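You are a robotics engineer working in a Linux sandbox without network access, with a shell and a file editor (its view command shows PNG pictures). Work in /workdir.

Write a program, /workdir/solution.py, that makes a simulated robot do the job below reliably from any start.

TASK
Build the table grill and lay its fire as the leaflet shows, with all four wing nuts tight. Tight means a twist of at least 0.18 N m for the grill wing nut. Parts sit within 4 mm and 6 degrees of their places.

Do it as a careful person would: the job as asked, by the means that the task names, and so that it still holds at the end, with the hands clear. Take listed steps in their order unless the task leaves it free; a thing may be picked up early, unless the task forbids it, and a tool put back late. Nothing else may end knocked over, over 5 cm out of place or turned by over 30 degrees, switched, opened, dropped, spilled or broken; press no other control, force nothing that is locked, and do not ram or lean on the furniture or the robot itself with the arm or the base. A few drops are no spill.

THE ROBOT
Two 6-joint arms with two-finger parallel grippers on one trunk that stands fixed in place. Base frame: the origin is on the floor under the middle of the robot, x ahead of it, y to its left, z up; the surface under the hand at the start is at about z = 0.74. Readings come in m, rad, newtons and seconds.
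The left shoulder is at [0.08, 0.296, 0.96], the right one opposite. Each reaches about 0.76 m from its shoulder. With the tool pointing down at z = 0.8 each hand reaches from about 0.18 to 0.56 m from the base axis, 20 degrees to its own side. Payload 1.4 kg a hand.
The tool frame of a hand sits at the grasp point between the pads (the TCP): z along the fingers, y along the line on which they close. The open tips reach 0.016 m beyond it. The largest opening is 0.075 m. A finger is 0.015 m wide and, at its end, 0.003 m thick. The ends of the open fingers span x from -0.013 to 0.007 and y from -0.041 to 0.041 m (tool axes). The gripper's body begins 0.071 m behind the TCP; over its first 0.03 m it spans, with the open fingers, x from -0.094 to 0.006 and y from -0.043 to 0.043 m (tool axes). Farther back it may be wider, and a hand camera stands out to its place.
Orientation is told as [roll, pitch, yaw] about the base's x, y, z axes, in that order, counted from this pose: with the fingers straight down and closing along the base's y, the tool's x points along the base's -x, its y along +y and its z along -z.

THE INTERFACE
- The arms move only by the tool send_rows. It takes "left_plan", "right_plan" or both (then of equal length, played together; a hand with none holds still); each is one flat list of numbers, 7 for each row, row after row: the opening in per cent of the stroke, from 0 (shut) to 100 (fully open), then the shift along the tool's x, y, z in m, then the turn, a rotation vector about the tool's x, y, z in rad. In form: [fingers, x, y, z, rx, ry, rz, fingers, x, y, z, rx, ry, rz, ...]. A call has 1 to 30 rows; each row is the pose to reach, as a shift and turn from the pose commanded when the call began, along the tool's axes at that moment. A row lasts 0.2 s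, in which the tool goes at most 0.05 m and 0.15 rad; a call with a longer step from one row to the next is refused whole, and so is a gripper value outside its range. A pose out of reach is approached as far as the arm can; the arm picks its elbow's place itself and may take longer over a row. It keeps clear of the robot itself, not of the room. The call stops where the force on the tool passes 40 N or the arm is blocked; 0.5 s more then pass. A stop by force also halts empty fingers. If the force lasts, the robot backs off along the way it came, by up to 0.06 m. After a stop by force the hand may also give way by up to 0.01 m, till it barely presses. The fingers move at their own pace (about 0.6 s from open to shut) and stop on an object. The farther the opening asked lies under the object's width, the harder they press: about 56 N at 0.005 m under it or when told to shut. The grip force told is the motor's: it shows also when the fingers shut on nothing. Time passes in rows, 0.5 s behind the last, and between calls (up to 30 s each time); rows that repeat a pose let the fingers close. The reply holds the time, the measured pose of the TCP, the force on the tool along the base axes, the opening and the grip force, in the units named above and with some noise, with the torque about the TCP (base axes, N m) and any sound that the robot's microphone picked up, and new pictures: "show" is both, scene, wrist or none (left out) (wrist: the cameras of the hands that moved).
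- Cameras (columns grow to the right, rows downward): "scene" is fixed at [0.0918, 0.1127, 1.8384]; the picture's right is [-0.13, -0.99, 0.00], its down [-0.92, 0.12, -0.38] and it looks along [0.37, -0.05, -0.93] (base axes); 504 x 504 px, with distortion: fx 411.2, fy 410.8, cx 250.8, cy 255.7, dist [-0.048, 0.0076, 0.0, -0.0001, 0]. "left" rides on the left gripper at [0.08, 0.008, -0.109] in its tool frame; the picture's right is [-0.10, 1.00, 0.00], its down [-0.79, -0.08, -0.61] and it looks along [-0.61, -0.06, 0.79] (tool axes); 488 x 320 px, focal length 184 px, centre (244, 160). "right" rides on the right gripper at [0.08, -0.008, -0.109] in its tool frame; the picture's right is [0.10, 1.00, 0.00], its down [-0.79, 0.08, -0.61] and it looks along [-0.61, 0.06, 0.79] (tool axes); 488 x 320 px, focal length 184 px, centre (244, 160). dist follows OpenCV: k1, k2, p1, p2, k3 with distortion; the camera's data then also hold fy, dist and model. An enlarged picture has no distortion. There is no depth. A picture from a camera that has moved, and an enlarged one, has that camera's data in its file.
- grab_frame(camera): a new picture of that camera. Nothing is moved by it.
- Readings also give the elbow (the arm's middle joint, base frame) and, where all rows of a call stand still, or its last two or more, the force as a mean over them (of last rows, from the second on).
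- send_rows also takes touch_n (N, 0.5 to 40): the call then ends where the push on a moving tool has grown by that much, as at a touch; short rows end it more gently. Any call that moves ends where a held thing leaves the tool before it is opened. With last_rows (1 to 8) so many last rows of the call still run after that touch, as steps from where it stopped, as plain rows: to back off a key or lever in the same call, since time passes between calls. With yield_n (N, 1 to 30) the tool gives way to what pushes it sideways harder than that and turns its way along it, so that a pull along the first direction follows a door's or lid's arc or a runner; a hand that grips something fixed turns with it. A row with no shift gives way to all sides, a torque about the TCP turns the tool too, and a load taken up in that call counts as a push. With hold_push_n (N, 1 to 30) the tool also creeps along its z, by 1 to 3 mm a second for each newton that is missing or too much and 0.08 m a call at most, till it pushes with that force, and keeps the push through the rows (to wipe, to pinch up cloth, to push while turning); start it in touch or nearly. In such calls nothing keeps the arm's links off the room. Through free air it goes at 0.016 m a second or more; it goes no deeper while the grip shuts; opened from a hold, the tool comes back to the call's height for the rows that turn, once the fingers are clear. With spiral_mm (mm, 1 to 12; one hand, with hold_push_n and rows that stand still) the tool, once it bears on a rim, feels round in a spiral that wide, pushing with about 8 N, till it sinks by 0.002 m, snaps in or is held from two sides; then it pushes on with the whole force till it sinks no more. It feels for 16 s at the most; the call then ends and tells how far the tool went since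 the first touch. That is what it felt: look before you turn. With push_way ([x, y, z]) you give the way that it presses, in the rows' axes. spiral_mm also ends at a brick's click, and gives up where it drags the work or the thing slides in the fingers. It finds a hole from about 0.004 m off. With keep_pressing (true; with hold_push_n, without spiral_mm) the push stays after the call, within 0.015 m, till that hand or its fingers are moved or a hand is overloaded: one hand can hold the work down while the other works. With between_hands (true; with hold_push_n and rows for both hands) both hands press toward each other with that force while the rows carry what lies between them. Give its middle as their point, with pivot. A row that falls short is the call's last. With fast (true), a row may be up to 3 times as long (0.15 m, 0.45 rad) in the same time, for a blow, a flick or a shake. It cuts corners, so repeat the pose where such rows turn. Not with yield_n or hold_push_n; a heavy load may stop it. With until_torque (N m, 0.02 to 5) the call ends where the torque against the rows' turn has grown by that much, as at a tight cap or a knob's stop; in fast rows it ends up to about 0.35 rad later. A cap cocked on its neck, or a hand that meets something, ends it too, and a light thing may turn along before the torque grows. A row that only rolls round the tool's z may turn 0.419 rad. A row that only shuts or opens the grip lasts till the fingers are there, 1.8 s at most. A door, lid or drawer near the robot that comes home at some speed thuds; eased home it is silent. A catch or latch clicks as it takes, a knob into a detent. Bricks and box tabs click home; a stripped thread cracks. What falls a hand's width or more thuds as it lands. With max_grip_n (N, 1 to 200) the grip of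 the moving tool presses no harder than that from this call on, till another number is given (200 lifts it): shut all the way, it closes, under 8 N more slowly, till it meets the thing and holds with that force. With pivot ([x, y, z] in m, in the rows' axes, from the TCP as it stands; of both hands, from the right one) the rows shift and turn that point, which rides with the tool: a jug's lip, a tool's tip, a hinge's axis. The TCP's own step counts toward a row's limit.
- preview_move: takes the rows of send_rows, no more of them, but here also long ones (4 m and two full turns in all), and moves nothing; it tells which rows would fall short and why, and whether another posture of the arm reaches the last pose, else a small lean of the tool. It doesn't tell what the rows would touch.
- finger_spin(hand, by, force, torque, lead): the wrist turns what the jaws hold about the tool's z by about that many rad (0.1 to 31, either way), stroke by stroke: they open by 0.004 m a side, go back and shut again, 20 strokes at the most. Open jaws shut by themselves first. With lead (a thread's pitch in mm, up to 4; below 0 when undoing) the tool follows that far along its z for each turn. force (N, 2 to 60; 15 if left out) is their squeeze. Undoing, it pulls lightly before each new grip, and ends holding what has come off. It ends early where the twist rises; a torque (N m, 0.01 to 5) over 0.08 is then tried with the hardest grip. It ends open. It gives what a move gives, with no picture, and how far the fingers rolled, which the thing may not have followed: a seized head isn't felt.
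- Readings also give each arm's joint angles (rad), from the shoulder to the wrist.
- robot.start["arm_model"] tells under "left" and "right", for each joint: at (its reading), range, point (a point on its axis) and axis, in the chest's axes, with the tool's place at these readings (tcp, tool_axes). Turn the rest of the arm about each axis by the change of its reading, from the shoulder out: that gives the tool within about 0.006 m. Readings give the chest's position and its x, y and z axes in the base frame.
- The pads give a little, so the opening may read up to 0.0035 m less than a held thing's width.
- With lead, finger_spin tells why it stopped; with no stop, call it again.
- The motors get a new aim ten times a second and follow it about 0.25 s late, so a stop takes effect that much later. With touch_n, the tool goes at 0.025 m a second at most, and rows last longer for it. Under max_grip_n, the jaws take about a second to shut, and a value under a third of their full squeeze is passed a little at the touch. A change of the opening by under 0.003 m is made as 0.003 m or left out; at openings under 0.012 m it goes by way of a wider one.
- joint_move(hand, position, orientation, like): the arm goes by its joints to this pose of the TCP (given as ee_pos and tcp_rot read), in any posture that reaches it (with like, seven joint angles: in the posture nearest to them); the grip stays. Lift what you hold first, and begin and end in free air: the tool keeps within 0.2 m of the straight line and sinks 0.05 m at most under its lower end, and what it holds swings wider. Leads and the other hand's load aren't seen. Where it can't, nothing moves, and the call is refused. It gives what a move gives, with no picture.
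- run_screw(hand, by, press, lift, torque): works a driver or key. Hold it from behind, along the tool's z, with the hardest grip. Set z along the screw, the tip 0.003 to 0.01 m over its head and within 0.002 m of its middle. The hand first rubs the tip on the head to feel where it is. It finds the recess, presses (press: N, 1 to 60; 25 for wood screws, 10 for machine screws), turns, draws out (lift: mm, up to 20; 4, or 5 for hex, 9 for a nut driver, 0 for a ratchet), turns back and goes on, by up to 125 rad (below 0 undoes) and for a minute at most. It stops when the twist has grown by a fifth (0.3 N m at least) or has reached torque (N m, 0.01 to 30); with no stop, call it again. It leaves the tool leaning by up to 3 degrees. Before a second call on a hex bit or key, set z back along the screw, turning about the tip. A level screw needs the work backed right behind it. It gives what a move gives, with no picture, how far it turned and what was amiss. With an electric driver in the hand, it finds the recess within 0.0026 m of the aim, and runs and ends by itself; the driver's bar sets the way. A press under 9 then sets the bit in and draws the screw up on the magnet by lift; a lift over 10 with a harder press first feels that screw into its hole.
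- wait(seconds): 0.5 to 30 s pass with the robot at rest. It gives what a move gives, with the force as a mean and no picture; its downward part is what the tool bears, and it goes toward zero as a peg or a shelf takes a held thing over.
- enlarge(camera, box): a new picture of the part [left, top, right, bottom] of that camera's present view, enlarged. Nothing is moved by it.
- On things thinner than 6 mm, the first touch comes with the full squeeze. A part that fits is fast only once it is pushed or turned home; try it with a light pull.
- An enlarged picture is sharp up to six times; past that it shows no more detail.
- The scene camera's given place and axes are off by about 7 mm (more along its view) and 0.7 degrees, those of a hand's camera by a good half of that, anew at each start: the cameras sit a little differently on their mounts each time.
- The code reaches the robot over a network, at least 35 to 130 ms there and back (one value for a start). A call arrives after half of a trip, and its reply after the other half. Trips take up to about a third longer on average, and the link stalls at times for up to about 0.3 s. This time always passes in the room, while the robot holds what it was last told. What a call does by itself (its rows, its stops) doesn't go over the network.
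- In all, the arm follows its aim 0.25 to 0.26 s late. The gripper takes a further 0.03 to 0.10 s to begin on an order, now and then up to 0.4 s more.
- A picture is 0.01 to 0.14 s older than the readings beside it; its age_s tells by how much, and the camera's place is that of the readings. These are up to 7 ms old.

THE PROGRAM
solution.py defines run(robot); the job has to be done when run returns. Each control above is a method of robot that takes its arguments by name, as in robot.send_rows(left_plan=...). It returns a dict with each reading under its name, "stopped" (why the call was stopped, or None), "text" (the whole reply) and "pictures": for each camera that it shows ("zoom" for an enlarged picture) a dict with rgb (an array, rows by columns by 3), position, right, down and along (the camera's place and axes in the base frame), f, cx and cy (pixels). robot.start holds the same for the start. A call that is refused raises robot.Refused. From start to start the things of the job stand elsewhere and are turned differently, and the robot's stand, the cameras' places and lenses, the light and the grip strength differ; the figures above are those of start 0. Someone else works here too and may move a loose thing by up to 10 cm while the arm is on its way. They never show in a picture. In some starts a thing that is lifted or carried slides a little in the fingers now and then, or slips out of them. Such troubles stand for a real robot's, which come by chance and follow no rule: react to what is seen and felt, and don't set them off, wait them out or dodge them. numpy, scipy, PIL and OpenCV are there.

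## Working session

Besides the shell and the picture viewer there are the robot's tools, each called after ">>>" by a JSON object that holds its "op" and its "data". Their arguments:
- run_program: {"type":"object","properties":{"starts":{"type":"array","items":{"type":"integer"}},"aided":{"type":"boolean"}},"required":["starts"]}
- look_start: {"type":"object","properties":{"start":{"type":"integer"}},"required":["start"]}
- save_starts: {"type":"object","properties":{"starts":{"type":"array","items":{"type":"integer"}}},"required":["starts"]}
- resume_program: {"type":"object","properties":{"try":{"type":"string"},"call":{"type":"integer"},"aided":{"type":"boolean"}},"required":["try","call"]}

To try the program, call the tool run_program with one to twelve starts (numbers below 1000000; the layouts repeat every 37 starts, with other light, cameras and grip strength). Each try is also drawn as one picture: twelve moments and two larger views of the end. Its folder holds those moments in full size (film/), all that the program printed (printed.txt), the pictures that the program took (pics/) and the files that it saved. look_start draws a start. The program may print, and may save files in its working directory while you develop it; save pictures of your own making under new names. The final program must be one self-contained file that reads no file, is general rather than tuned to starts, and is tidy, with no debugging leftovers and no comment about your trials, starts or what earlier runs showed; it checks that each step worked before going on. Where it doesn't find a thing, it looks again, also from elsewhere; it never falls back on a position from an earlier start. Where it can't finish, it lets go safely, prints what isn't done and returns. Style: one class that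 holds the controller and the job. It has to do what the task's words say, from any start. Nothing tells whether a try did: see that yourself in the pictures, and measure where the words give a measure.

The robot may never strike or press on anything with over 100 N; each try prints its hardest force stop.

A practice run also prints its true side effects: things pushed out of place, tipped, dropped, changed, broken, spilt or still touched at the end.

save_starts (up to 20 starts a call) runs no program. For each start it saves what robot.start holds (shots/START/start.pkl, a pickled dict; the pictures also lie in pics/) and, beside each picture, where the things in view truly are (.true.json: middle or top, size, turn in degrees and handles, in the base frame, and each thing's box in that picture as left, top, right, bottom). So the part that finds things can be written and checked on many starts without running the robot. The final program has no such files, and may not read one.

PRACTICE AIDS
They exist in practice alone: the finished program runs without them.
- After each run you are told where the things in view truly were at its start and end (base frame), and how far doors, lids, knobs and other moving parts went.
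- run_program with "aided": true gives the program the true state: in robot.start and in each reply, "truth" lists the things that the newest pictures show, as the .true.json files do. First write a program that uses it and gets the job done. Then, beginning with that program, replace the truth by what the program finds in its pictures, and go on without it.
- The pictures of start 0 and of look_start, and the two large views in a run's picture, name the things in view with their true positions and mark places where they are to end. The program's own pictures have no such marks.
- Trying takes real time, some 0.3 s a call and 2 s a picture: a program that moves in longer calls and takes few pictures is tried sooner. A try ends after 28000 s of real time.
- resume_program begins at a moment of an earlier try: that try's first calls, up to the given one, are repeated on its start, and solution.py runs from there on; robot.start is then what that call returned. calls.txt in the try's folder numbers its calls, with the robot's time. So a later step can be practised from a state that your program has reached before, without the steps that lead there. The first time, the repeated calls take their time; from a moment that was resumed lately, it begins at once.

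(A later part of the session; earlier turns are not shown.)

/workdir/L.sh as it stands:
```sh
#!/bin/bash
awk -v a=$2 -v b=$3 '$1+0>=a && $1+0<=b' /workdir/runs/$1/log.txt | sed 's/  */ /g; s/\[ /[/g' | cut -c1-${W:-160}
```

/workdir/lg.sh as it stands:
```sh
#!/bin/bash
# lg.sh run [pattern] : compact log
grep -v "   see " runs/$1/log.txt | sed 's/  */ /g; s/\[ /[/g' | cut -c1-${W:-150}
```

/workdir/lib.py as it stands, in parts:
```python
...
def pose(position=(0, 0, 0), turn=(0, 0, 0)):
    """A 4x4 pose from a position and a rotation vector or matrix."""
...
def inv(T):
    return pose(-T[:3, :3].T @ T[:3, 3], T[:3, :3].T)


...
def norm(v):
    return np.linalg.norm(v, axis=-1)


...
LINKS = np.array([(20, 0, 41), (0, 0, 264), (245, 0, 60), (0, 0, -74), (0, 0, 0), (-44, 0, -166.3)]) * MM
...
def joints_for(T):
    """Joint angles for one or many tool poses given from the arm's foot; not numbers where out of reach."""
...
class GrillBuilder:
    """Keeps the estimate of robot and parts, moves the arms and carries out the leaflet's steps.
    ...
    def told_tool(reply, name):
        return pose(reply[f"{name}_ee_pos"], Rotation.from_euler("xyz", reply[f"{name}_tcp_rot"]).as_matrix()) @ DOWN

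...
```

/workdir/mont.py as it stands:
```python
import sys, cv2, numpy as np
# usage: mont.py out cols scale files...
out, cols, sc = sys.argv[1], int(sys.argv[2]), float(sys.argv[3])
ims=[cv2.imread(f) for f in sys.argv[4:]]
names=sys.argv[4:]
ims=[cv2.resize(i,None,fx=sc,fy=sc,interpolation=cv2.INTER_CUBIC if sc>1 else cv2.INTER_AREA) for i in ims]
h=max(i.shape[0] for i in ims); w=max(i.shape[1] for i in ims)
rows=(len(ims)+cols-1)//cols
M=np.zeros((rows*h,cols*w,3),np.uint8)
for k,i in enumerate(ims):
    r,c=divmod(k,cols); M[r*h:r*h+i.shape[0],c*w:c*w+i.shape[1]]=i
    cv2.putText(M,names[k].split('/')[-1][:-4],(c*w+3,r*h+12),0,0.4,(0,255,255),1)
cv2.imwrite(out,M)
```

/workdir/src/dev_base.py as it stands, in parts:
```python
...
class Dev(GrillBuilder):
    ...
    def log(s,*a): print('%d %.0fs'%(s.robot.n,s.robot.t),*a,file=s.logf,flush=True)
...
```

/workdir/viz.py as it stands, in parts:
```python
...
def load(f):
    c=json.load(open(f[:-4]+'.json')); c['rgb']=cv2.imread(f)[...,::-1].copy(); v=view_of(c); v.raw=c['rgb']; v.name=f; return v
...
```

```bash
cd /workdir; for s in 6 8 10 17 16; do echo "== $s"; W=210 ./lg.sh 044_start$s | grep -E "TROUBLE|FORGET|ADOPT|DRAG|dragged|RELAY|PLAN (sh|bo)|STOP|forced.*w [1-9]|failed|DONE" | cut -c1-190| head -32; done
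```

```text
== 6
13 10s ADOPT leaflet [729.8 32.6 737.6] up 1.0
13 10s ADOPT bowl [703. 436.6 741.2] up 1.0
13 10s ADOPT rack [447.2 -208.2 740.4] up 1.0
13 10s ADOPT grate [585.6 -215.2 740.4] up 1.0
13 10s ADOPT pan [470.2 392.9 739.9] up 1.0
13 10s ADOPT shield stand [621.8 -10.7 740.2] up 1.0
13 10s ADOPT leg stand [622.5 160.5 740. ] up 1.0
13 10s ADOPT handle [362. 35.1 740.1] up 1.0
13 10s ADOPT handle [401.1 222.6 740. ] up 1.0
13 10s ADOPT log [327.7 -258.3 740.1] up 1.0
13 10s ADOPT log [350.5 -354.4 740.1] up 1.0
13 10s ADOPT log [659.8 -339.5 740. ] up 1.0
13 10s ADOPT nut [368.8 161.2 739.9] up 1.0
13 10s ADOPT nut [381.9 274.4 740. ] up 1.0
13 10s ADOPT nut [337.3 491.5 739.9] up 1.0
13 10s ADOPT nut [416.2 479.2 739.9] up 1.0
13 10s ADOPT lighter [314.8 -20.7 740. ] up 1.0
13 10s ADOPT lighter [511.4 -371.1 740. ] up 1.0
110 174s forced [0. 0. 2.] z 806.5 off [1.6 -0.1 -0.5] F [-5.8, 0.6, -3.5] w 15.2
111 175s forced [0. 0. 2.] z 816.9 off [2.3 -0.4 1.4] F [1.9, -1.1, -3.0] w 15.2
112 176s forced [0. 0. 2.] z 829.6 off [3.5 0.1 3.7] F [6.3, -1.8, -1.8] w 15.2
114 178s RELAY to [340. -60.] -30
176 259s forced [0. 0. 2.] z 807.7 off [1.7 0.5 -0.2] F [-4.4, -0.4, -3.2] w 15.2
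177 260s forced [0. 0. 2.] z 814.2 off [0.9 0.1 -2.5] F [5.3, -1.4, -2.4] w 15.2
178 261s forced [0. 0. 2.] z 827.7 off [5.5 -1.6 4.5] F [4.9, 0.7, -3.9] w 15.2
180 262s RELAY to [320. 20.] 0
254 322s forced [0. 0. 2.] z 812.0 off [2.1 0.7 1.3] F [-0.7, 0.4, -3.5] w 15.2
255 323s forced [0. 0. 2.] z 828.0 off [4.7 -2.1 7. ] F [-1.3, 1.3, -3.2] w 15.2
257 324s RELAY to [320. 20.] 0
336 411s forced [0. 0. 2.] z 813.1 off [1.5 -0.3 1.3] F [0.1, -0.7, -3.6] w 15.2
337 412s forced [0. 0. 2.] z 826.5 off [4.2 -1.3 4.4] F [-4.2, 1.1, -2.9] w 15.2
338 413s forced [0. 0. 2.] z 840.3 off [5.2 -1. 4.8] F [3.8, -1.2, -3.2] w 15.2
== 8
13 9s ADOPT leaflet [714.7 114.7 737.6] up 1.0
13 9s ADOPT bowl [546.1 348.8 741.6] up 1.0
13 9s ADOPT rack [412.1 -250.4 740.8] up 1.0
13 9s ADOPT grate [652. -250.2 740.5] up 1.0
13 9s ADOPT pan [378. 522.5 739.7] up 1.0
13 9s ADOPT shield stand [628.9 -54.3 740.1] up 1.0
13 9s ADOPT leg stand [632.1 116.7 740.2] up 1.0
13 9s ADOPT handle [320.5 -103.4 740. ] up 1.0
13 9s ADOPT handle [458.7 -114.9 740.1] up 1.0
13 9s ADOPT log [571.4 -393.6 740. ] up 1.0
13 9s ADOPT log [403.8 -409.4 740.1] up 1.0
13 9s ADOPT log [326.9 -412.8 740.1] up 1.0
13 9s ADOPT nut [338.7 324. 740. ] up 1.0
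13 9s ADOPT nut [372.5 263.3 740. ] up 1.0
13 9s ADOPT nut [305.1 247.6 740. ] up 1.0
13 9s ADOPT nut [317.1 174.1 740. ] up 1.0
13 9s ADOPT lighter [313.2 -307.3 740. ] up 1.0
13 9s ADOPT lighter [489.4 -366.7 740. ] up 1.0
88 134s forced [0. 0. 2.] z 810.4 off [1.4 0.8 2.5] F [7.5, -1.4, -2.3] w 15.1
89 135s forced [0. 0. 2.] z 826.5 off [5.7 -2. 7.1] F [-2.1, -0.1, -3.2] w 15.1
91 136s RELAY to [340. 0.] -90
168 211s forced [0. 0. 2.] z 814.7 off [1.1 -0.4 3.5] F [6.9, -3.3, -2.3] w 15.1
169 212s forced [0. 0. 2.] z 830.8 off [6.5 -2.3 7.1] F [7.1, -3.0, -2.2] w 15.1
171 213s RELAY to [340. 0.] -90
258 276s forced [0. 0. 2.] z 811.8 off [1.2 0. 0.8] F [-5.5, 2.2, -4.5] w 15.1
259 278s forced [0. 0. 2.] z 825.3 off [4.5 -2. 4.5] F [-6.7, 2.9, -4.0] w 15.1
260 279s forced [0. 0. 2.] z 843.3 off [8.2 -2.1 9.1] F [-4.9, 1.1, -2.2] w 15.1
262 280s RELAY to [340. 0.] 180
337 342s forced [0. 0. 2.] z 811.5 off [2. 1.1 3.2] F [4.7, -2.8, -4.7] w 15.1
338 343s forced [0. 0. 2.] z 832.2 off [6.9 -4.3 11.7] F [-2.9, 2.3, -2.2] w 15.1
340 344s RELAY to [340. 0.] 180
433 439s == CHECKPOINT DONE leg real 405 cpu 42
== 10
13 9s ADOPT leaflet [797.2 7.4 738. ] up 1.0
13 9s ADOPT bowl [668.1 374.2 742. ] up 1.0
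13 9s ADOPT rack [489.9 -229.9 739.5] up 1.0
13 9s ADOPT grate [663.7 -265.3 740.4] up 1.0
13 9s ADOPT pan [410.2 349.2 739.8] up 1.0
13 9s ADOPT shield stand [636.3 -61.7 739.9] up 1.0
13 9s ADOPT leg stand [640.1 109. 740. ] up 1.0
13 9s ADOPT handle [308.3 -158.3 740.1] up 1.0
13 9s ADOPT handle [381.6 8. 740.1] up 1.0
13 9s ADOPT log [566. -480.4 740. ] up 1.0
13 9s ADOPT log [342.9 -492.2 740. ] up 1.0
13 9s ADOPT log [537.9 -396.6 740. ] up 1.0
13 9s ADOPT nut [324.1 282.3 739.9] up 1.0
13 9s ADOPT nut [317.7 425.8 740. ] up 1.0
13 9s ADOPT nut [552. 195.9 740. ] up 1.0
13 9s ADOPT nut [464.6 507.9 739.8] up 1.0
13 9s ADOPT lighter [352. -308.5 740. ] up 1.0
13 9s ADOPT lighter [470.9 -455.4 740.1] up 1.0
86 121s forced [0. 0. 2.] z 805.7 off [1.5 -0. -2.2] F [-0.1, -0.5, -3.3] w 15.1
87 122s forced [0. 0. 2.] z 812.2 off [1.3 -0.9 -2.5] F [0.4, -0.5, -2.4] w 15.1
88 123s forced [0. 0. 2.] z 823.3 off [5. -0.1 2.1] F [9.6, -2.2, -2.2] w 15.1
90 124s RELAY to [320. 40.] -150
170 199s forced [0. 0. 2.] z 823.6 off [4.8 -1. 14.4] F [-2.8, 0.4, -1.5] w 15.1
170 199s TROUBLE leg RuntimeError('the left arm cannot reach its aim') ['shift_on', 'take', 'take', 'draw_out', 'move', 'move']
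171 201s RELAY to [520. 460.] -30
190 223s RELAY to [320. 0.] -90
268 278s forced [0. 0. 2.] z 809.8 off [1.1 -0.1 3.4] F [-4.7, 2.5, -2.5] w 15.1
269 280s forced [0. 0. 2.] z 826.1 off [5.4 -0.6 7.4] F [1.7, -0.4, -5.1] w 15.1
271 281s RELAY to [320. 0.] 180
336 346s forced [0. 0. 2.] z 810.2 off [1.7 -0.1 0.6] F [3.0, -2.7, -4.3] w 15.1
337 347s forced [0. 0. 2.] z 826.4 off [4.8 -2.8 7.2] F [0.2, 0.4, -3.4] w 15.1
339 349s RELAY to [320. 0.] 180
== 17
8 10s ADOPT leaflet [733.5 206.6 739.6] up 1.0
8 10s ADOPT bowl [761.9 575.9 740.5] up 1.0
8 10s ADOPT rack [535.8 -47.4 740.1] up 1.0
8 10s ADOPT grate [801.4 -162.7 739.9] up 1.0
8 10s ADOPT pan [471. 627. 738.6] up 1.0
8 10s ADOPT shield stand [640.9 103.9 740. ] up 1.0
8 10s ADOPT leg stand [642.6 276.3 740.3] up 1.0
8 10s ADOPT handle [353.8 175.7 740.2] up 1.0
8 10s ADOPT handle [424.6 370.5 740.1] up 1.0
8 10s ADOPT log [530.6 -198.9 740. ] up 1.0
8 10s ADOPT log [429.2 -191.1 740. ] up 1.0
8 10s ADOPT log [509.8 -345.3 740. ] up 1.0
8 10s ADOPT nut [321.8 334.1 739.8] up 1.0
8 10s ADOPT nut [552.1 380.6 739.7] up 1.0
8 10s ADOPT nut [329.9 272.1 740. ] up 1.0
8 10s ADOPT lighter [357.5 76.7 739.9] up 1.0
8 10s ADOPT lighter [507.3 -267.8 740. ] up 1.0
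129 151s ADOPT nut [505.4 442.5 740. ] up 1.0
144 166s forced [0. 0. 2.] z 804.9 off [1.1 0.2 -1.6] F [2.4, 0.2, -2.2] w 15.1
145 168s forced [0. 0. 2.] z 817.1 off [3.5 -0.2 3.2] F [2.3, 0.3, -3.4] w 15.1
146 169s forced [0. 0. 2.] z 827.5 off [4.6 0.9 1.4] F [0.0, 0.0, -2.7] w 15.1
148 170s RELAY to [380. 20.] -90
240 260s forced [0. 0. 2.] z 811.4 off [1.3 1. 2.9] F [-0.5, 0.4, -3.6] w 15.1
241 261s forced [0. 0. 2.] z 826.9 off [5. -0.7 6.5] F [4.6, 1.0, -1.9] w 15.1
243 262s RELAY to [380. 20.] -90
299 315s forced [0. 0. 2.] z 817.2 off [1.9 0.4 4.9] F [-3.9, -0.5, -2.8] w 15.4
300 316s forced [0. 0. 2.] z 835.1 off [4.6 -2.3 8.8] F [-8.5, 1.6, -2.1] w 15.4
302 317s RELAY to [380. 20.] -90
452 412s forced [0. 0. 2.] z 816.1 off [1.8 0.3 4. ] F [16.2, -2.4, -1.8] w 15.1
453 413s forced [0. 0. 2.] z 838.3 off [7.7 -2.8 13.1] F [16.0, -1.9, -1.2] w 15.1
455 414s RELAY to [380. 20.] -90
510 455s == CHECKPOINT DONE leg real 428 cpu 39
== 16
13 10s ADOPT leaflet [639.1 -5.7 739.4] up 1.0
13 10s ADOPT bowl [637. 447.5 740.5] up 1.0
13 10s ADOPT rack [405.8 -152.1 738. ] up 1.0
13 10s ADOPT grate [666. -270.5 740.1] up 1.0
13 10s ADOPT pan [384.3 449. 739.8] up 1.0
13 10s ADOPT leg stand [582.2 166.1 740.2] up 1.0
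13 10s ADOPT handle [291.9 274. 740.9] up 1.0
13 10s ADOPT handle [276.2 -12.2 738.8] up 1.0
13 10s ADOPT log [528. -162.3 739.7] up 1.0
13 10s ADOPT log [638.1 -375.1 739.8] up 1.0
13 10s ADOPT log [476.4 -357.6 740.7] up 1.0
13 10s ADOPT nut [270. 483.6 740. ] up 1.0
13 10s ADOPT nut [257.1 146.3 740.9] up 1.0
13 10s ADOPT nut [466.3 302.6 739.8] up 1.0
13 10s ADOPT nut [410.7 312.4 739.9] up 1.0
13 10s ADOPT lighter [379.4 -283.2 740.2] up 1.0
13 10s ADOPT lighter [274.8 -218.8 740.1] up 1.0
94 111s ADOPT shield stand [586.4 -4.1 739.3] up 1.0
107 135s forced [0. 0. 2.] z 805.9 off [1.7 1.5 -0.1] F [3.6, -1.8, -0.8] w 15.0
108 137s forced [0. 0. 2.] z 814.2 off [1.6 -1.2 -0.6] F [-1.4, 0.4, -3.8] w 15.0
109 138s forced [0. 0. 2.] z 821.0 off [1.4 0.9 -2.3] F [1.0, -0.6, -3.3] w 15.0
159 167s forced [0. 0. 2.] z 809.9 off [1.5 0.6 -1.2] F [5.9, -1.2, -3.0] w 15.0
160 169s forced [0. 0. 2.] z 818.3 off [1.7 -0.6 -0.6] F [6.4, -0.6, -2.4] w 15.0
161 170s forced [0. 0. 2.] z 828.9 off [3.5 0.9 1.6] F [10.4, -1.4, -2.1] w 15.0
269 224s forced [0. 0. 2.] z 808.7 off [1.3 0.9 4.2] F [-2.2, 0.3, -2.0] w 15.0
270 225s forced [0. 0. 2.] z 823.5 off [4.8 -2.1 5.7] F [10.6, -2.6, -0.6] w 15.0
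272 227s RELAY to [320. 40.] 180
352 291s forced [0. 0. 2.] z 812.4 off [1.3 -0.3 1. ] F [0.8, -0.1, -3.2] w 15.0
353 293s forced [0. 0. 2.] z 827.0 off [4.8 -2.1 5.6] F [1.6, -0.4, -3.4] w 15.0
355 294s RELAY to [320. 40.] 180
402 334s == CHECKPOINT DONE leg real 349 cpu 40
406 339s DRAG bowl 12 left [642.1 446.4] by [-120.1 -49.7 0. ] z [-0. 0. -100.] x [0. 100. -0.]
```

```bash
cd /workdir; cat > ev.sh <<'E'
#!/bin/bash
# ev.sh RUN FROM PATTERN : lines after the first match of FROM
sed -n "/$2/,\$p" runs/$1/log.txt | grep -E "${3:-TROUBLE|FORGET|ADOPT|DRAG|dragged|STOP|failed|LEFT}" | sed "s/  */ /g; s/\[ /[/g; s/RuntimeError//; s/'//g" | cut -c1-${W:-150} | head -${N:-14}
E
chmod +x ev.sh; for s in 6 8 10 17 16; do echo "== $s"; N=4 ./ev.sh 044_start$s "DONE leg" "DRAG|dragged|TROUBLE bowl"; N=13 ./ev.sh 044_start$s "DONE bowl" "TROUBLE|FORGET|ADOPT|PLAN|STOP|forced|failed|held"; done
```

```text
== 6
419 471s DRAG bowl 12 left [709.9 433.4] by [-106.1 106.1 0. ] z [38.3 7. -92.1] x [17.9 -98.4 -0. ]
442 497s dragged [] 0
579 610s DRAG shield 35 right [135.7 -82. ] by [101.6 -42.1 0. ] z [-56.5 0. -82.5] x [-82.5 0. 56.5]
603 649s DRAG shield 36 right [394.1 -132.8] by [-90. 0. 0.] z [-0. 0. -100.] x [48.6 -87.4 -0. ]
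522 547s PLAN shield 17 right cost 13.6 seat [0. 52.] pad [53. 0. 64.] tilt -37 yaws -90 -90 23 23 lean -0.18 from [626.3 -12.1]
536 569s forced [1.2 -0. 2. ] z 815.0 off [1.7 -1.9 -5.9] F [2.6, 0.1, -4.4] w 5.0
537 570s forced [1.2 -0. 2. ] z 817.6 off [1.4 -0.8 -6.4] F [5.9, 0.7, -6.0] w 5.0
538 571s forced [2.2 -0. 2.8] z 834.1 off [1.7 1.5 7.5] F [8.9, 1.4, -5.4] w 5.0
539 573s forced [2.2 -0. 2.8] z 858.3 off [11.4 -2.3 15.2] F [0.0, 0.7, -3.9] w 3.0
543 576s held [0.1 -0.2 1.3 -4.1 -513.2 -2.3] w2.3
543 576s set_in failed (the right arm cannot reach its aim)
544 578s set_in failed (the right arm cannot reach its aim)
545 579s set_in failed (the right arm cannot reach its aim)
546 581s set_in failed (the right arm cannot reach its aim)
547 582s set_in failed (the right arm cannot reach its aim)
548 584s set_in failed (the right arm cannot reach its aim)
548 584s TROUBLE shield (the right arm cannot reach its aim) [shift_on, mount, set_in, set_in, travel]
== 8
1062 828s DRAG shield 34 left [366.7 27.5] by [-23. 55.4 0. ] z [0. 0. -100.] x [-73.2 -68.1 -0. ]
1080 856s dragged [array([-19.3, 43.9])] -0
1117 896s DRAG shield 36 left [348.9 71.8] by [-37. 15.3 0. ] z [0. -0. -100.] x [-71.5 69.9 -0. ]
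1139 927s dragged [array([-36.2, 16.5])] 0
539 510s PLAN shield 17 right cost 20.0 seat [-0. -52.] pad [53. 0. 64.] tilt 38 yaws 90 82 23 23 lean 0.27 from [626.9 -50.2]
552 533s forced [1.2 0. 2. ] z 816.1 off [1.2 -1.1 -7.1] F [1.6, 1.0, -4.9] w 6.1
553 534s forced [2.2 0. 2.8] z 817.6 off [1.6 -0.5 -7.5] F [-0.2, -0.2, -5.1] w 6.1
554 536s forced [2.8 0. 3.6] z 829.3 off [1.8 0.6 2.7] F [-2.2, -0.3, -4.5] w 6.1
555 538s forced [2.8 0. 3.6] z 859.2 off [17.8 1.1 20.9] F [3.7, 0.7, -2.0] w 2.7
558 540s held [-0.1 0.8 0.2 -59.7 20.1 -21.8] w2.2
672 602s set_in failed (the shield does not go home)
709 622s set_in failed (the shield does not go home)
746 642s set_in failed (the shield does not go home)
777 659s set_in failed (the shield does not go home)
806 675s set_in failed (the shield does not go home)
1039 792s set_in failed (the shield does not go in)
1039 792s TROUBLE shield (the shield does not go in) [shift_on, mount, set_in, set_in, enter]
== 10
611 568s DRAG shield 36 right [157.9 -109. ] by [77.8 77.8 0. ] z [-38.9 0. -92.1] x [-0. -100. -0.]
490 451s PLAN shield 17 right cost 12.3 seat [0. 52.] pad [53. 0. 64.] tilt -30 yaws -91 -90 23 23 lean -0.18 from [631.7 -61.4]
504 471s forced [1.2 -0. 2. ] z 815.1 off [0.8 -1.1 -6.9] F [-2.3, 1.1, -3.9] w 4.9
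505 472s forced [2.2 -0. 2.8] z 816.9 off [1.3 -1.1 -7.2] F [-4.5, -0.8, -5.9] w 4.9
506 473s forced [2.8 -0. 3.6] z 824.4 off [1.3 2.6 -1.5] F [4.2, 0.3, -3.8] w 4.6
507 474s forced [2.8 -0. 3.6] z 825.0 off [1.1 2.1 -8.4] F [3.1, 2.2, -7.6] w 4.6
508 476s forced [2.6 -0. 4.4] z 828.4 off [1.1 3.3 -5.7] F [17.1, 4.7, -7.5] w 4.6
509 477s forced [2.6 -0. 4.4] z 843.1 off [2.7 6.4 5.7] F [4.3, 1.4, -4.9] w 4.9
511 480s FORGET shield 17 [631.8 -52.7 782.6]
511 480s TROUBLE shield (the shield slipped out of the fingers) [shift_on, mount, take, take, withdraw, move, move, drive, send, send, call]
520 488s FORGET shield stand 16 [630.9 -61.3 740. ]
556 510s ADOPT shield stand [631.3 -62.3 740.4] up 1.0
556 510s PLAN shield 35 right cost 13.3 seat [0. 52.] pad [53. 0. 64.] tilt -30 yaws -91 -89 23 23 lean -0.18 from [631.8 -62.2]
569 522s forced [1.2 -0. 2. ] z 815.9 off [1.4 -2. -5.9] F [6.6, 2.2, -5.4] w 5.8
== 17
513 461s DRAG bowl 12 left [752.8 569.2] by [-138.6 -57.4 0. ] z [53.2 19. -82.5] x [33.7 -94.2 -0. ]
534 487s dragged [array([-132.2, -61.5])] -3
644 554s PLAN shield 17 left cost 15.7 seat [-0. -52.] pad [53. 0. 64.] tilt -23 yaws 90 84 23 23 lean 0.27 from [634.5 102.6]
657 573s forced [1.2 0. 2. ] z 820.5 off [1. 1.8 -7.7] F [0.0, -0.7, -5.7] w 6.5
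658 574s forced [2.2 0. 2.8] z 822.7 off [1.4 2. -6.8] F [-7.2, 2.3, -5.8] w 6.2
659 576s forced [2.8 0. 3.6] z 833.4 off [-0.9 4.5 1.7] F [-0.4, 1.4, -4.3] w 5.0
660 578s forced [2.8 0. 3.6] z 835.9 off [-2.1 5.1 -6.5] F [-1.5, 1.2, -2.8] w 4.8
661 579s forced [2.6 0. 4.4] z 836.2 off [-2.9 5.5 -8.7] F [-13.1, 4.5, -2.4] w 4.8
662 580s forced [1.7 0. 5.2] z 838.3 off [-3.1 6.1 -6.9] F [2.5, 1.0, -1.9] w 4.6
663 582s forced [0.6 0. 6. ] z 839.1 off [-3.6 6.5 -8.2] F [-7.0, 3.7, -1.7] w 4.3
664 583s forced [-0.2 -0. 6.8] z 844.0 off [-3.6 8.5 -4. ] F [2.3, 1.5, -5.1] w 4.3
667 586s held [-0.9 0.8 4.1 -185.8 204.2 -42.3] w4.8
668 588s STOP stopped in row 5 (left hand): the force on the tool passed its limit at 40 N (the readings are from after the stop); the commanded pose 
668 588s set_in failed (the left arm was stopped on its way: stopped in row 5 (left hand): the force on the tool passed its limit at 40 N (the reading
676 593s set_in failed (the left arm cannot reach its aim)
== 16
406 339s DRAG bowl 12 left [642.1 446.4] by [-120.1 -49.7 0. ] z [-0. 0. -100.] x [0. 100. -0.]
433 361s dragged [array([-52.3, -5.1])] 0
532 425s PLAN shield 33 left cost 7.8 seat [0. 52.] pad [-40. 0. 62.] tilt -53 yaws 90 94 23 23 lean 0.00 from [586.7 -5.7]
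547 437s forced [0. 0. 2.] z 822.3 off [0.6 0.5 0. ] F [-5.9, 0.2, -0.8] w 2.4
548 438s forced [0. 0. 2.] z 838.2 off [2.4 -1.6 6.8] F [-4.3, 0.3, -2.1] w 2.4
551 439s held [-1.2 0.2 0.3 2.5 -36.7 5. ] w2.4
```

```bash
cd /workdir; ./L.sh 044_start16 548 575 | head -30; echo; ./L.sh 044_start8 558 672 | grep -v nudge | head -50; ls runs/044_start8/o | awk '$1+0>=556 && $1+0<=672' | tr '\n' ' '; ls runs/044_start16/o | awk '$1+0>=548 && $1+0<=575' | tr '\n' ' '
```

```text
548 438s forced [0. 0. 2.] z 838.2 off [2.4 -1.6 6.8] F [-4.3, 0.3, -2.1] w 2.4
551 439s see shield 33 0.83 162 [-0.8 0.1 -0.7 5.8 13. -1. ] m0.5
551 439s held [-1.2 0.2 0.3 2.5 -36.7 5. ] w2.4
555 442s see shield 33 0.77 164 [0. 0. -0.1 0.4 -0.3 0.8] m0.3
555 442s see plate 10 0.73 750 [-1.1 -1.4 0.9 -6. -5.4 0.5] m1.7
555 442s see bowl 34 0.81 527 [-0. -0.1 0. -2. -0.6 -0.1] m0.5
559 442s see plate 10 0.72 973 [0.6 0.1 -0.4 1.4 0.7 -0.4] m0.8
559 442s see bowl 34 0.81 386 [0.7 -0. -0.5 1.3 0.1 0.3] m0.7
559 442s see shield 33 0.00 0 [0. 0. 0. 0. 0. 0.] m0.0
562 444s see shield 33 0.79 164 [-0. -0.1 -0. -0.5 0.8 0.4] m0.2
562 444s see plate 10 0.74 740 [-0.7 -0.6 -0.6 -3.7 0.3 1.2] m1.0
562 444s see bowl 34 0.81 513 [-0.1 -0. -0. -1.3 -0.2 0.1] m0.4
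566 444s see plate 10 0.74 839 [0.5 0.2 -0.4 0.4 0.2 -0.1] m0.4
566 444s see bowl 34 0.82 310 [0.7 0.1 -0.6 0.8 0. 0.4] m0.6
566 444s see shield 33 0.00 0 [0. 0. 0. 0. 0. 0.] m0.0
567 446s see nudge [-0.6 0.7 -2. ] -> [0.2 -1. -1.7] [-4.3 -2. 2.3 -11.7 1.3 1.2]
568 446s see nudge [0.2 -1. -1.7] -> [-1. 1.9 -2.2] [0. -8.9 -1.8 19.7 20.4 3.8]
569 447s see nudge [-1. 1.9 -2.2] -> [-0.8 1.7 -2.1] [0.5 0.5 1.7 -4.4 -3.2 -5. ]
571 447s see shield 33 0.78 164 [0.1 -0.1 -0. -0.5 -0.4 -0. ] m0.2
571 447s see plate 10 0.75 763 [1.4 -0.4 0.2 1. -1.2 -3.9] m1.6
571 447s see bowl 34 0.82 523 [0.2 -0. -0.1 -0.6 0.1 -0.4] m0.5
575 447s see plate 10 0.74 868 [0.2 0.1 -0.1 0.4 0.1 0. ] m0.2
575 447s see bowl 34 0.81 322 [0.4 0.1 -0.3 0.7 -0.1 0.3] m0.4
575 447s see shield 33 0.00 0 [0. 0. 0. 0. 0. 0.] m0.0

558 540s see shield 17 0.80 98 [0.1 -0.2 -0. 2.6 -2.4 2.8] m0.4
558 540s held [-0.1 0.8 0.2 -59.7 20.1 -21.8] w2.2
562 543s see shield 17 0.81 84 [0.2 -0. -0.1 0.3 -1.5 -0.3] m0.2
562 543s see plate 10 0.67 973 [0. 0.1 -0. 0.2 -0.5 -1.2] m0.4
562 543s see bowl 12 0.81 664 [0.3 -0.1 0.2 0.9 -0.8 -0.4] m0.7
563 543s see plate 10 0.67 1397 [-0.7 1.3 3.6 -5.7 -0.6 -0.2] m2.5
563 543s see bowl 12 0.85 859 [0.6 -1.2 3.1 1. 1.1 -0.3] m1.6
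563 543s see shield 17 0.25 99 [0.2 -1.7 -0.8 6.1 -14.5 6.8] m2.7
566 546s see shield 17 0.83 82 [0.1 0. -0. 0.1 -1. -0.2] m0.1
566 546s see plate 10 0.68 995 [0.5 1. 0. 0.9 -0.3 1.5] m0.7
566 546s see bowl 12 0.79 680 [0.1 -0.2 -0. 0.2 0.1 -0.5] m0.7
567 546s see plate 10 0.67 1336 [-0.2 0.2 1.5 -4.6 -1. 0.3] m2.0
567 546s see bowl 12 0.84 802 [0.5 -0.8 2.6 0. 0.7 0. ] m1.2
567 546s see shield 17 0.47 103 [0.5 -2.1 -1.7 6. -23.6 7.7] m3.5
572 550s see shield 17 0.83 78 [0. 0. -0. -0.6 -0.1 -0. ] m0.2
572 550s see plate 10 0.67 1014 [-0.1 -0.3 -0.5 0.3 -0.3 -1.3] m0.8
572 550s see bowl 12 0.77 672 [0.1 -0.1 -0. 0.4 0. 0.1] m0.4
573 550s see plate 10 0.68 1295 [-0.1 -0.3 0.9 -3.7 -0.9 -0.1] m1.8
573 550s see bowl 12 0.84 781 [0.4 -0.4 2.3 -0.6 0.5 -0.2] m1.0
573 550s see shield 17 0.35 100 [0. -1.3 -0.6 3.2 -8.2 3.5] m2.3
581 555s see shield 17 0.78 75 [0.1 0. -0.1 -0.6 -1.1 0.1] m0.3
581 555s see plate 10 0.70 1222 [-0.7 -1. -0.1 -0.5 0.8 -3.1] m0.8
581 555s see bowl 12 0.79 781 [0. -0.1 0. 0.3 -0.1 -0. ] m0.3
582 555s see plate 10 0.70 1297 [-0. -0.3 0.7 -3.2 -0.2 0. ] m1.6
582 555s see bowl 12 0.84 776 [0.3 -0.3 2.2 -0.7 0.3 0. ] m0.9
582 555s see shield 17 0.41 94 [1. -1. -1.8 3.6 -20.9 4.6] m2.1
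582 555s lower [0. 0. 11.] -> [1.4 0.7 18.2 0.1 -8.7 -1.4] F2 
587 557s see shield 17 0.83 78 [-0. 0.1 0. -0.3 0.5 0.2] m0.3
587 557s see plate 10 0.70 1168 [-0.2 -0.2 0.2 -1.1 -0. -0.1] m0.5
587 557s see bowl 12 0.78 760 [0.1 -0.1 0.1 0.4 0.3 0.2] m0.5
588 557s see plate 10 0.70 1290 [-0. -0.3 0.4 -2.8 -0.5 0. ] m1.4
588 557s see bowl 12 0.84 776 [0.3 -0.3 2. -0.7 0.3 -0.1] m0.9
588 557s see shield 17 0.39 94 [1.2 -1.1 -2.3 4.1 -24.7 6. ] m2.5
595 561s see shield 17 0.79 78 [-0.1 0.1 0. 0. 0.8 0.2] m0.2
595 561s see plate 10 0.70 1118 [0.3 0.7 -0.3 1.2 0.2 -0.5] m0.9
595 561s see bowl 12 0.78 761 [-0. -0.2 -0. 0.1 0. -0. ] m0.5
596 561s see plate 10 0.70 1295 [-0. -0.3 0.3 -2.5 -0.3 -0.1] m1.3
596 561s see bowl 12 0.84 781 [0.3 -0.3 1.8 -0.8 0.3 -0.2] m0.8
596 561s see shield 17 0.38 101 [1.6 -1.1 -2.6 3.3 -30.7 5.6] m2.6
604 567s see shield 17 0.71 74 [0.2 -0. -0.2 -0.8 -3. -0.4] m0.2
604 567s see plate 10 0.71 1229 [0.1 0.7 -0.5 0.5 1.8 1.1] m0.8
604 567s see bowl 12 0.78 779 [-0.1 -0.2 -0.1 0.3 -0.2 0.1] m0.6
605 567s see plate 10 0.71 1309 [0. -0.3 0.3 -2.5 -0. 0.1] m1.4
605 567s see bowl 12 0.84 785 [0.2 -0.3 1.8 -0.8 0.1 0.2] m0.8
605 567s see shield 17 0.43 95 [2.1 -0.9 -2.9 1.7 -35.6 7.1] m2.1
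605 567s lower [-0.8 -0.4 11. ] -> [2.3 0.5 18.2 2.4 -9.7 -1.4] F4 
610 569s see shield 17 0.81 78 [0. 0.1 -0. 0.1 -0.3 0. ] m0.2
610 569s see plate 10 0.69 1079 [1. 0.7 0.8 -0.8 -1.7 1.9] m1.2
610 569s see bowl 12 0.75 745 [-0. -0.2 0. 0.2 0.3 0.3] m0.6
611 569s see plate 10 0.72 1295 [0.1 -0.4 -0.2 -2.3 -0.2 0. ] m1.3
0558.jpg 0562.jpg 0563.jpg 0566.jpg 0567.jpg 0572.jpg 0573.jpg 0581.jpg 0582.jpg 0587.jpg 0588.jpg 0595.jpg 0596.jpg 0604.jpg 0605.jpg 0610.jpg 0611.jpg 0618.jpg 0619.jpg 0624.jpg 0625.jpg 0630.jpg 0631.jpg 0638.jpg 0639.jpg 0647.jpg 0648.jpg 0653.jpg 0654.jpg 0659.jpg 0660.jpg 0665.jpg 0666.jpg 0671.jpg 0672.jpg 0551.jpg 0555.jpg 0559.jpg 0562.jpg 0566.jpg 0571.jpg 0575.jpg 
```

```bash
cd /workdir; python3 -c "
import cv2
for f in ['044_start8/o/0604','044_start8/o/0605','044_start16/o/0571','044_start16/o/0575']: print(cv2.imread('runs/'+f+'.jpg').shape)"; python3 mont.py v/b.jpg 2 1.0 runs/044_start8/o/0604.jpg runs/044_start8/o/0605.jpg runs/044_start16/o/0571.jpg runs/044_start16/o/0575.jpg; N=12 ./ev.sh 044_start16 "^575" "lower|TROUBLE|failed|RESULT|sitting|FORGET|ADOPT|DONE"
```

```text
(362, 502, 3)
(504, 504, 3)
(415, 488, 3)
(554, 531, 3)
585 452s lower [0. 0. 11.] -> [1.1 -3.5 23.9 -20.6 -13.6 -3.7] F3 
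608 459s lower [-0.7 2.1 14.9] -> [-0.7 2.5 15.7 1.6 1.2 2.1] F1 
613 462s lower [-0. -0. -2.] -> [-0.5 2.5 1.2 0.7 6.2 7. ] F3 
618 466s sitting [(shield, 0.79, True)]
618 466s RESULT [-2.1 0.8 0. 0. 0.8 5.3] 
618 466s == CHECKPOINT DONE shield real 491 cpu 55
```

View /workdir/v/b.jpg

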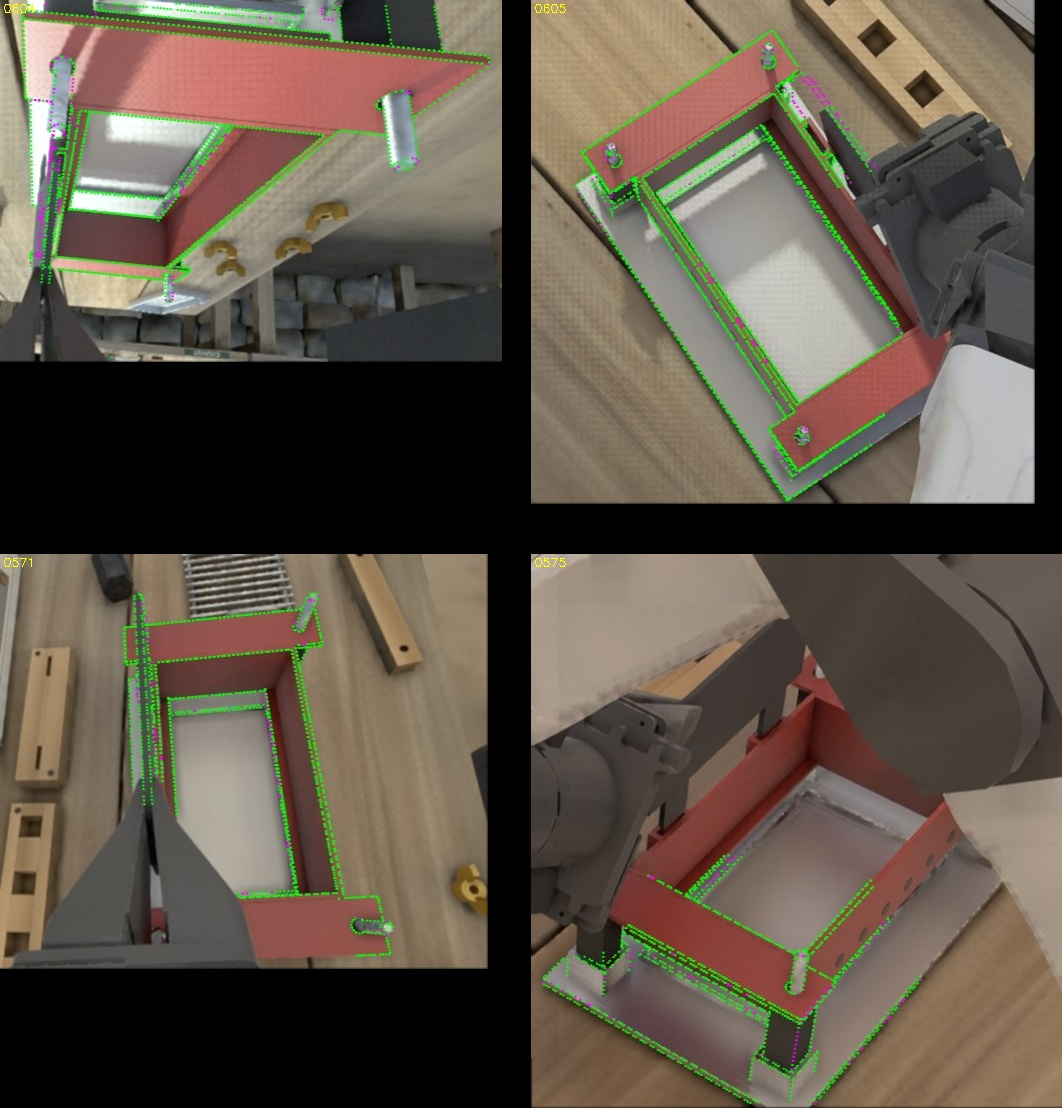

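```bash
cd /workdir; python3 - <<'E'
import pickle
s=pickle.load(open('shots/0/start.pkl','rb')); m=s['arm_model']['left']; print(m['at'],m['range'])
from lib import *
print(joints_for(inv(pose(np.add(s['chest position'],m['point'][0])))@GrillBuilder.told_tool(s,'left')))
u,f=norm(LINKS[1:3])
for e in (-1.05,-1.04,-1.08,-1.015): print(e,np.sqrt(u*u+f*f+2*u*f*np.cos(e+np.arctan2(245,60))))
E
```

```text
[0.18239, 0.09826, 0.0, 1.60727, 1.41284, 1.57202, 0.18099] [[-2.58309, 3.01942], [-1.53589, 2.05949], [0.0, 0.0], [0.03491, 3.05433], [-1.53589, 1.53589], [0.03491, 3.10669], [-2.05949, 2.05949]]
[-0.18208323  0.09743765  0.03908025 -0.15986235  0.00018386  0.18003509]
-1.05 0.5111691689255642
-1.04 0.5108019856904755
-1.08 0.5121940496292992
-1.015 0.5098282098984148
```

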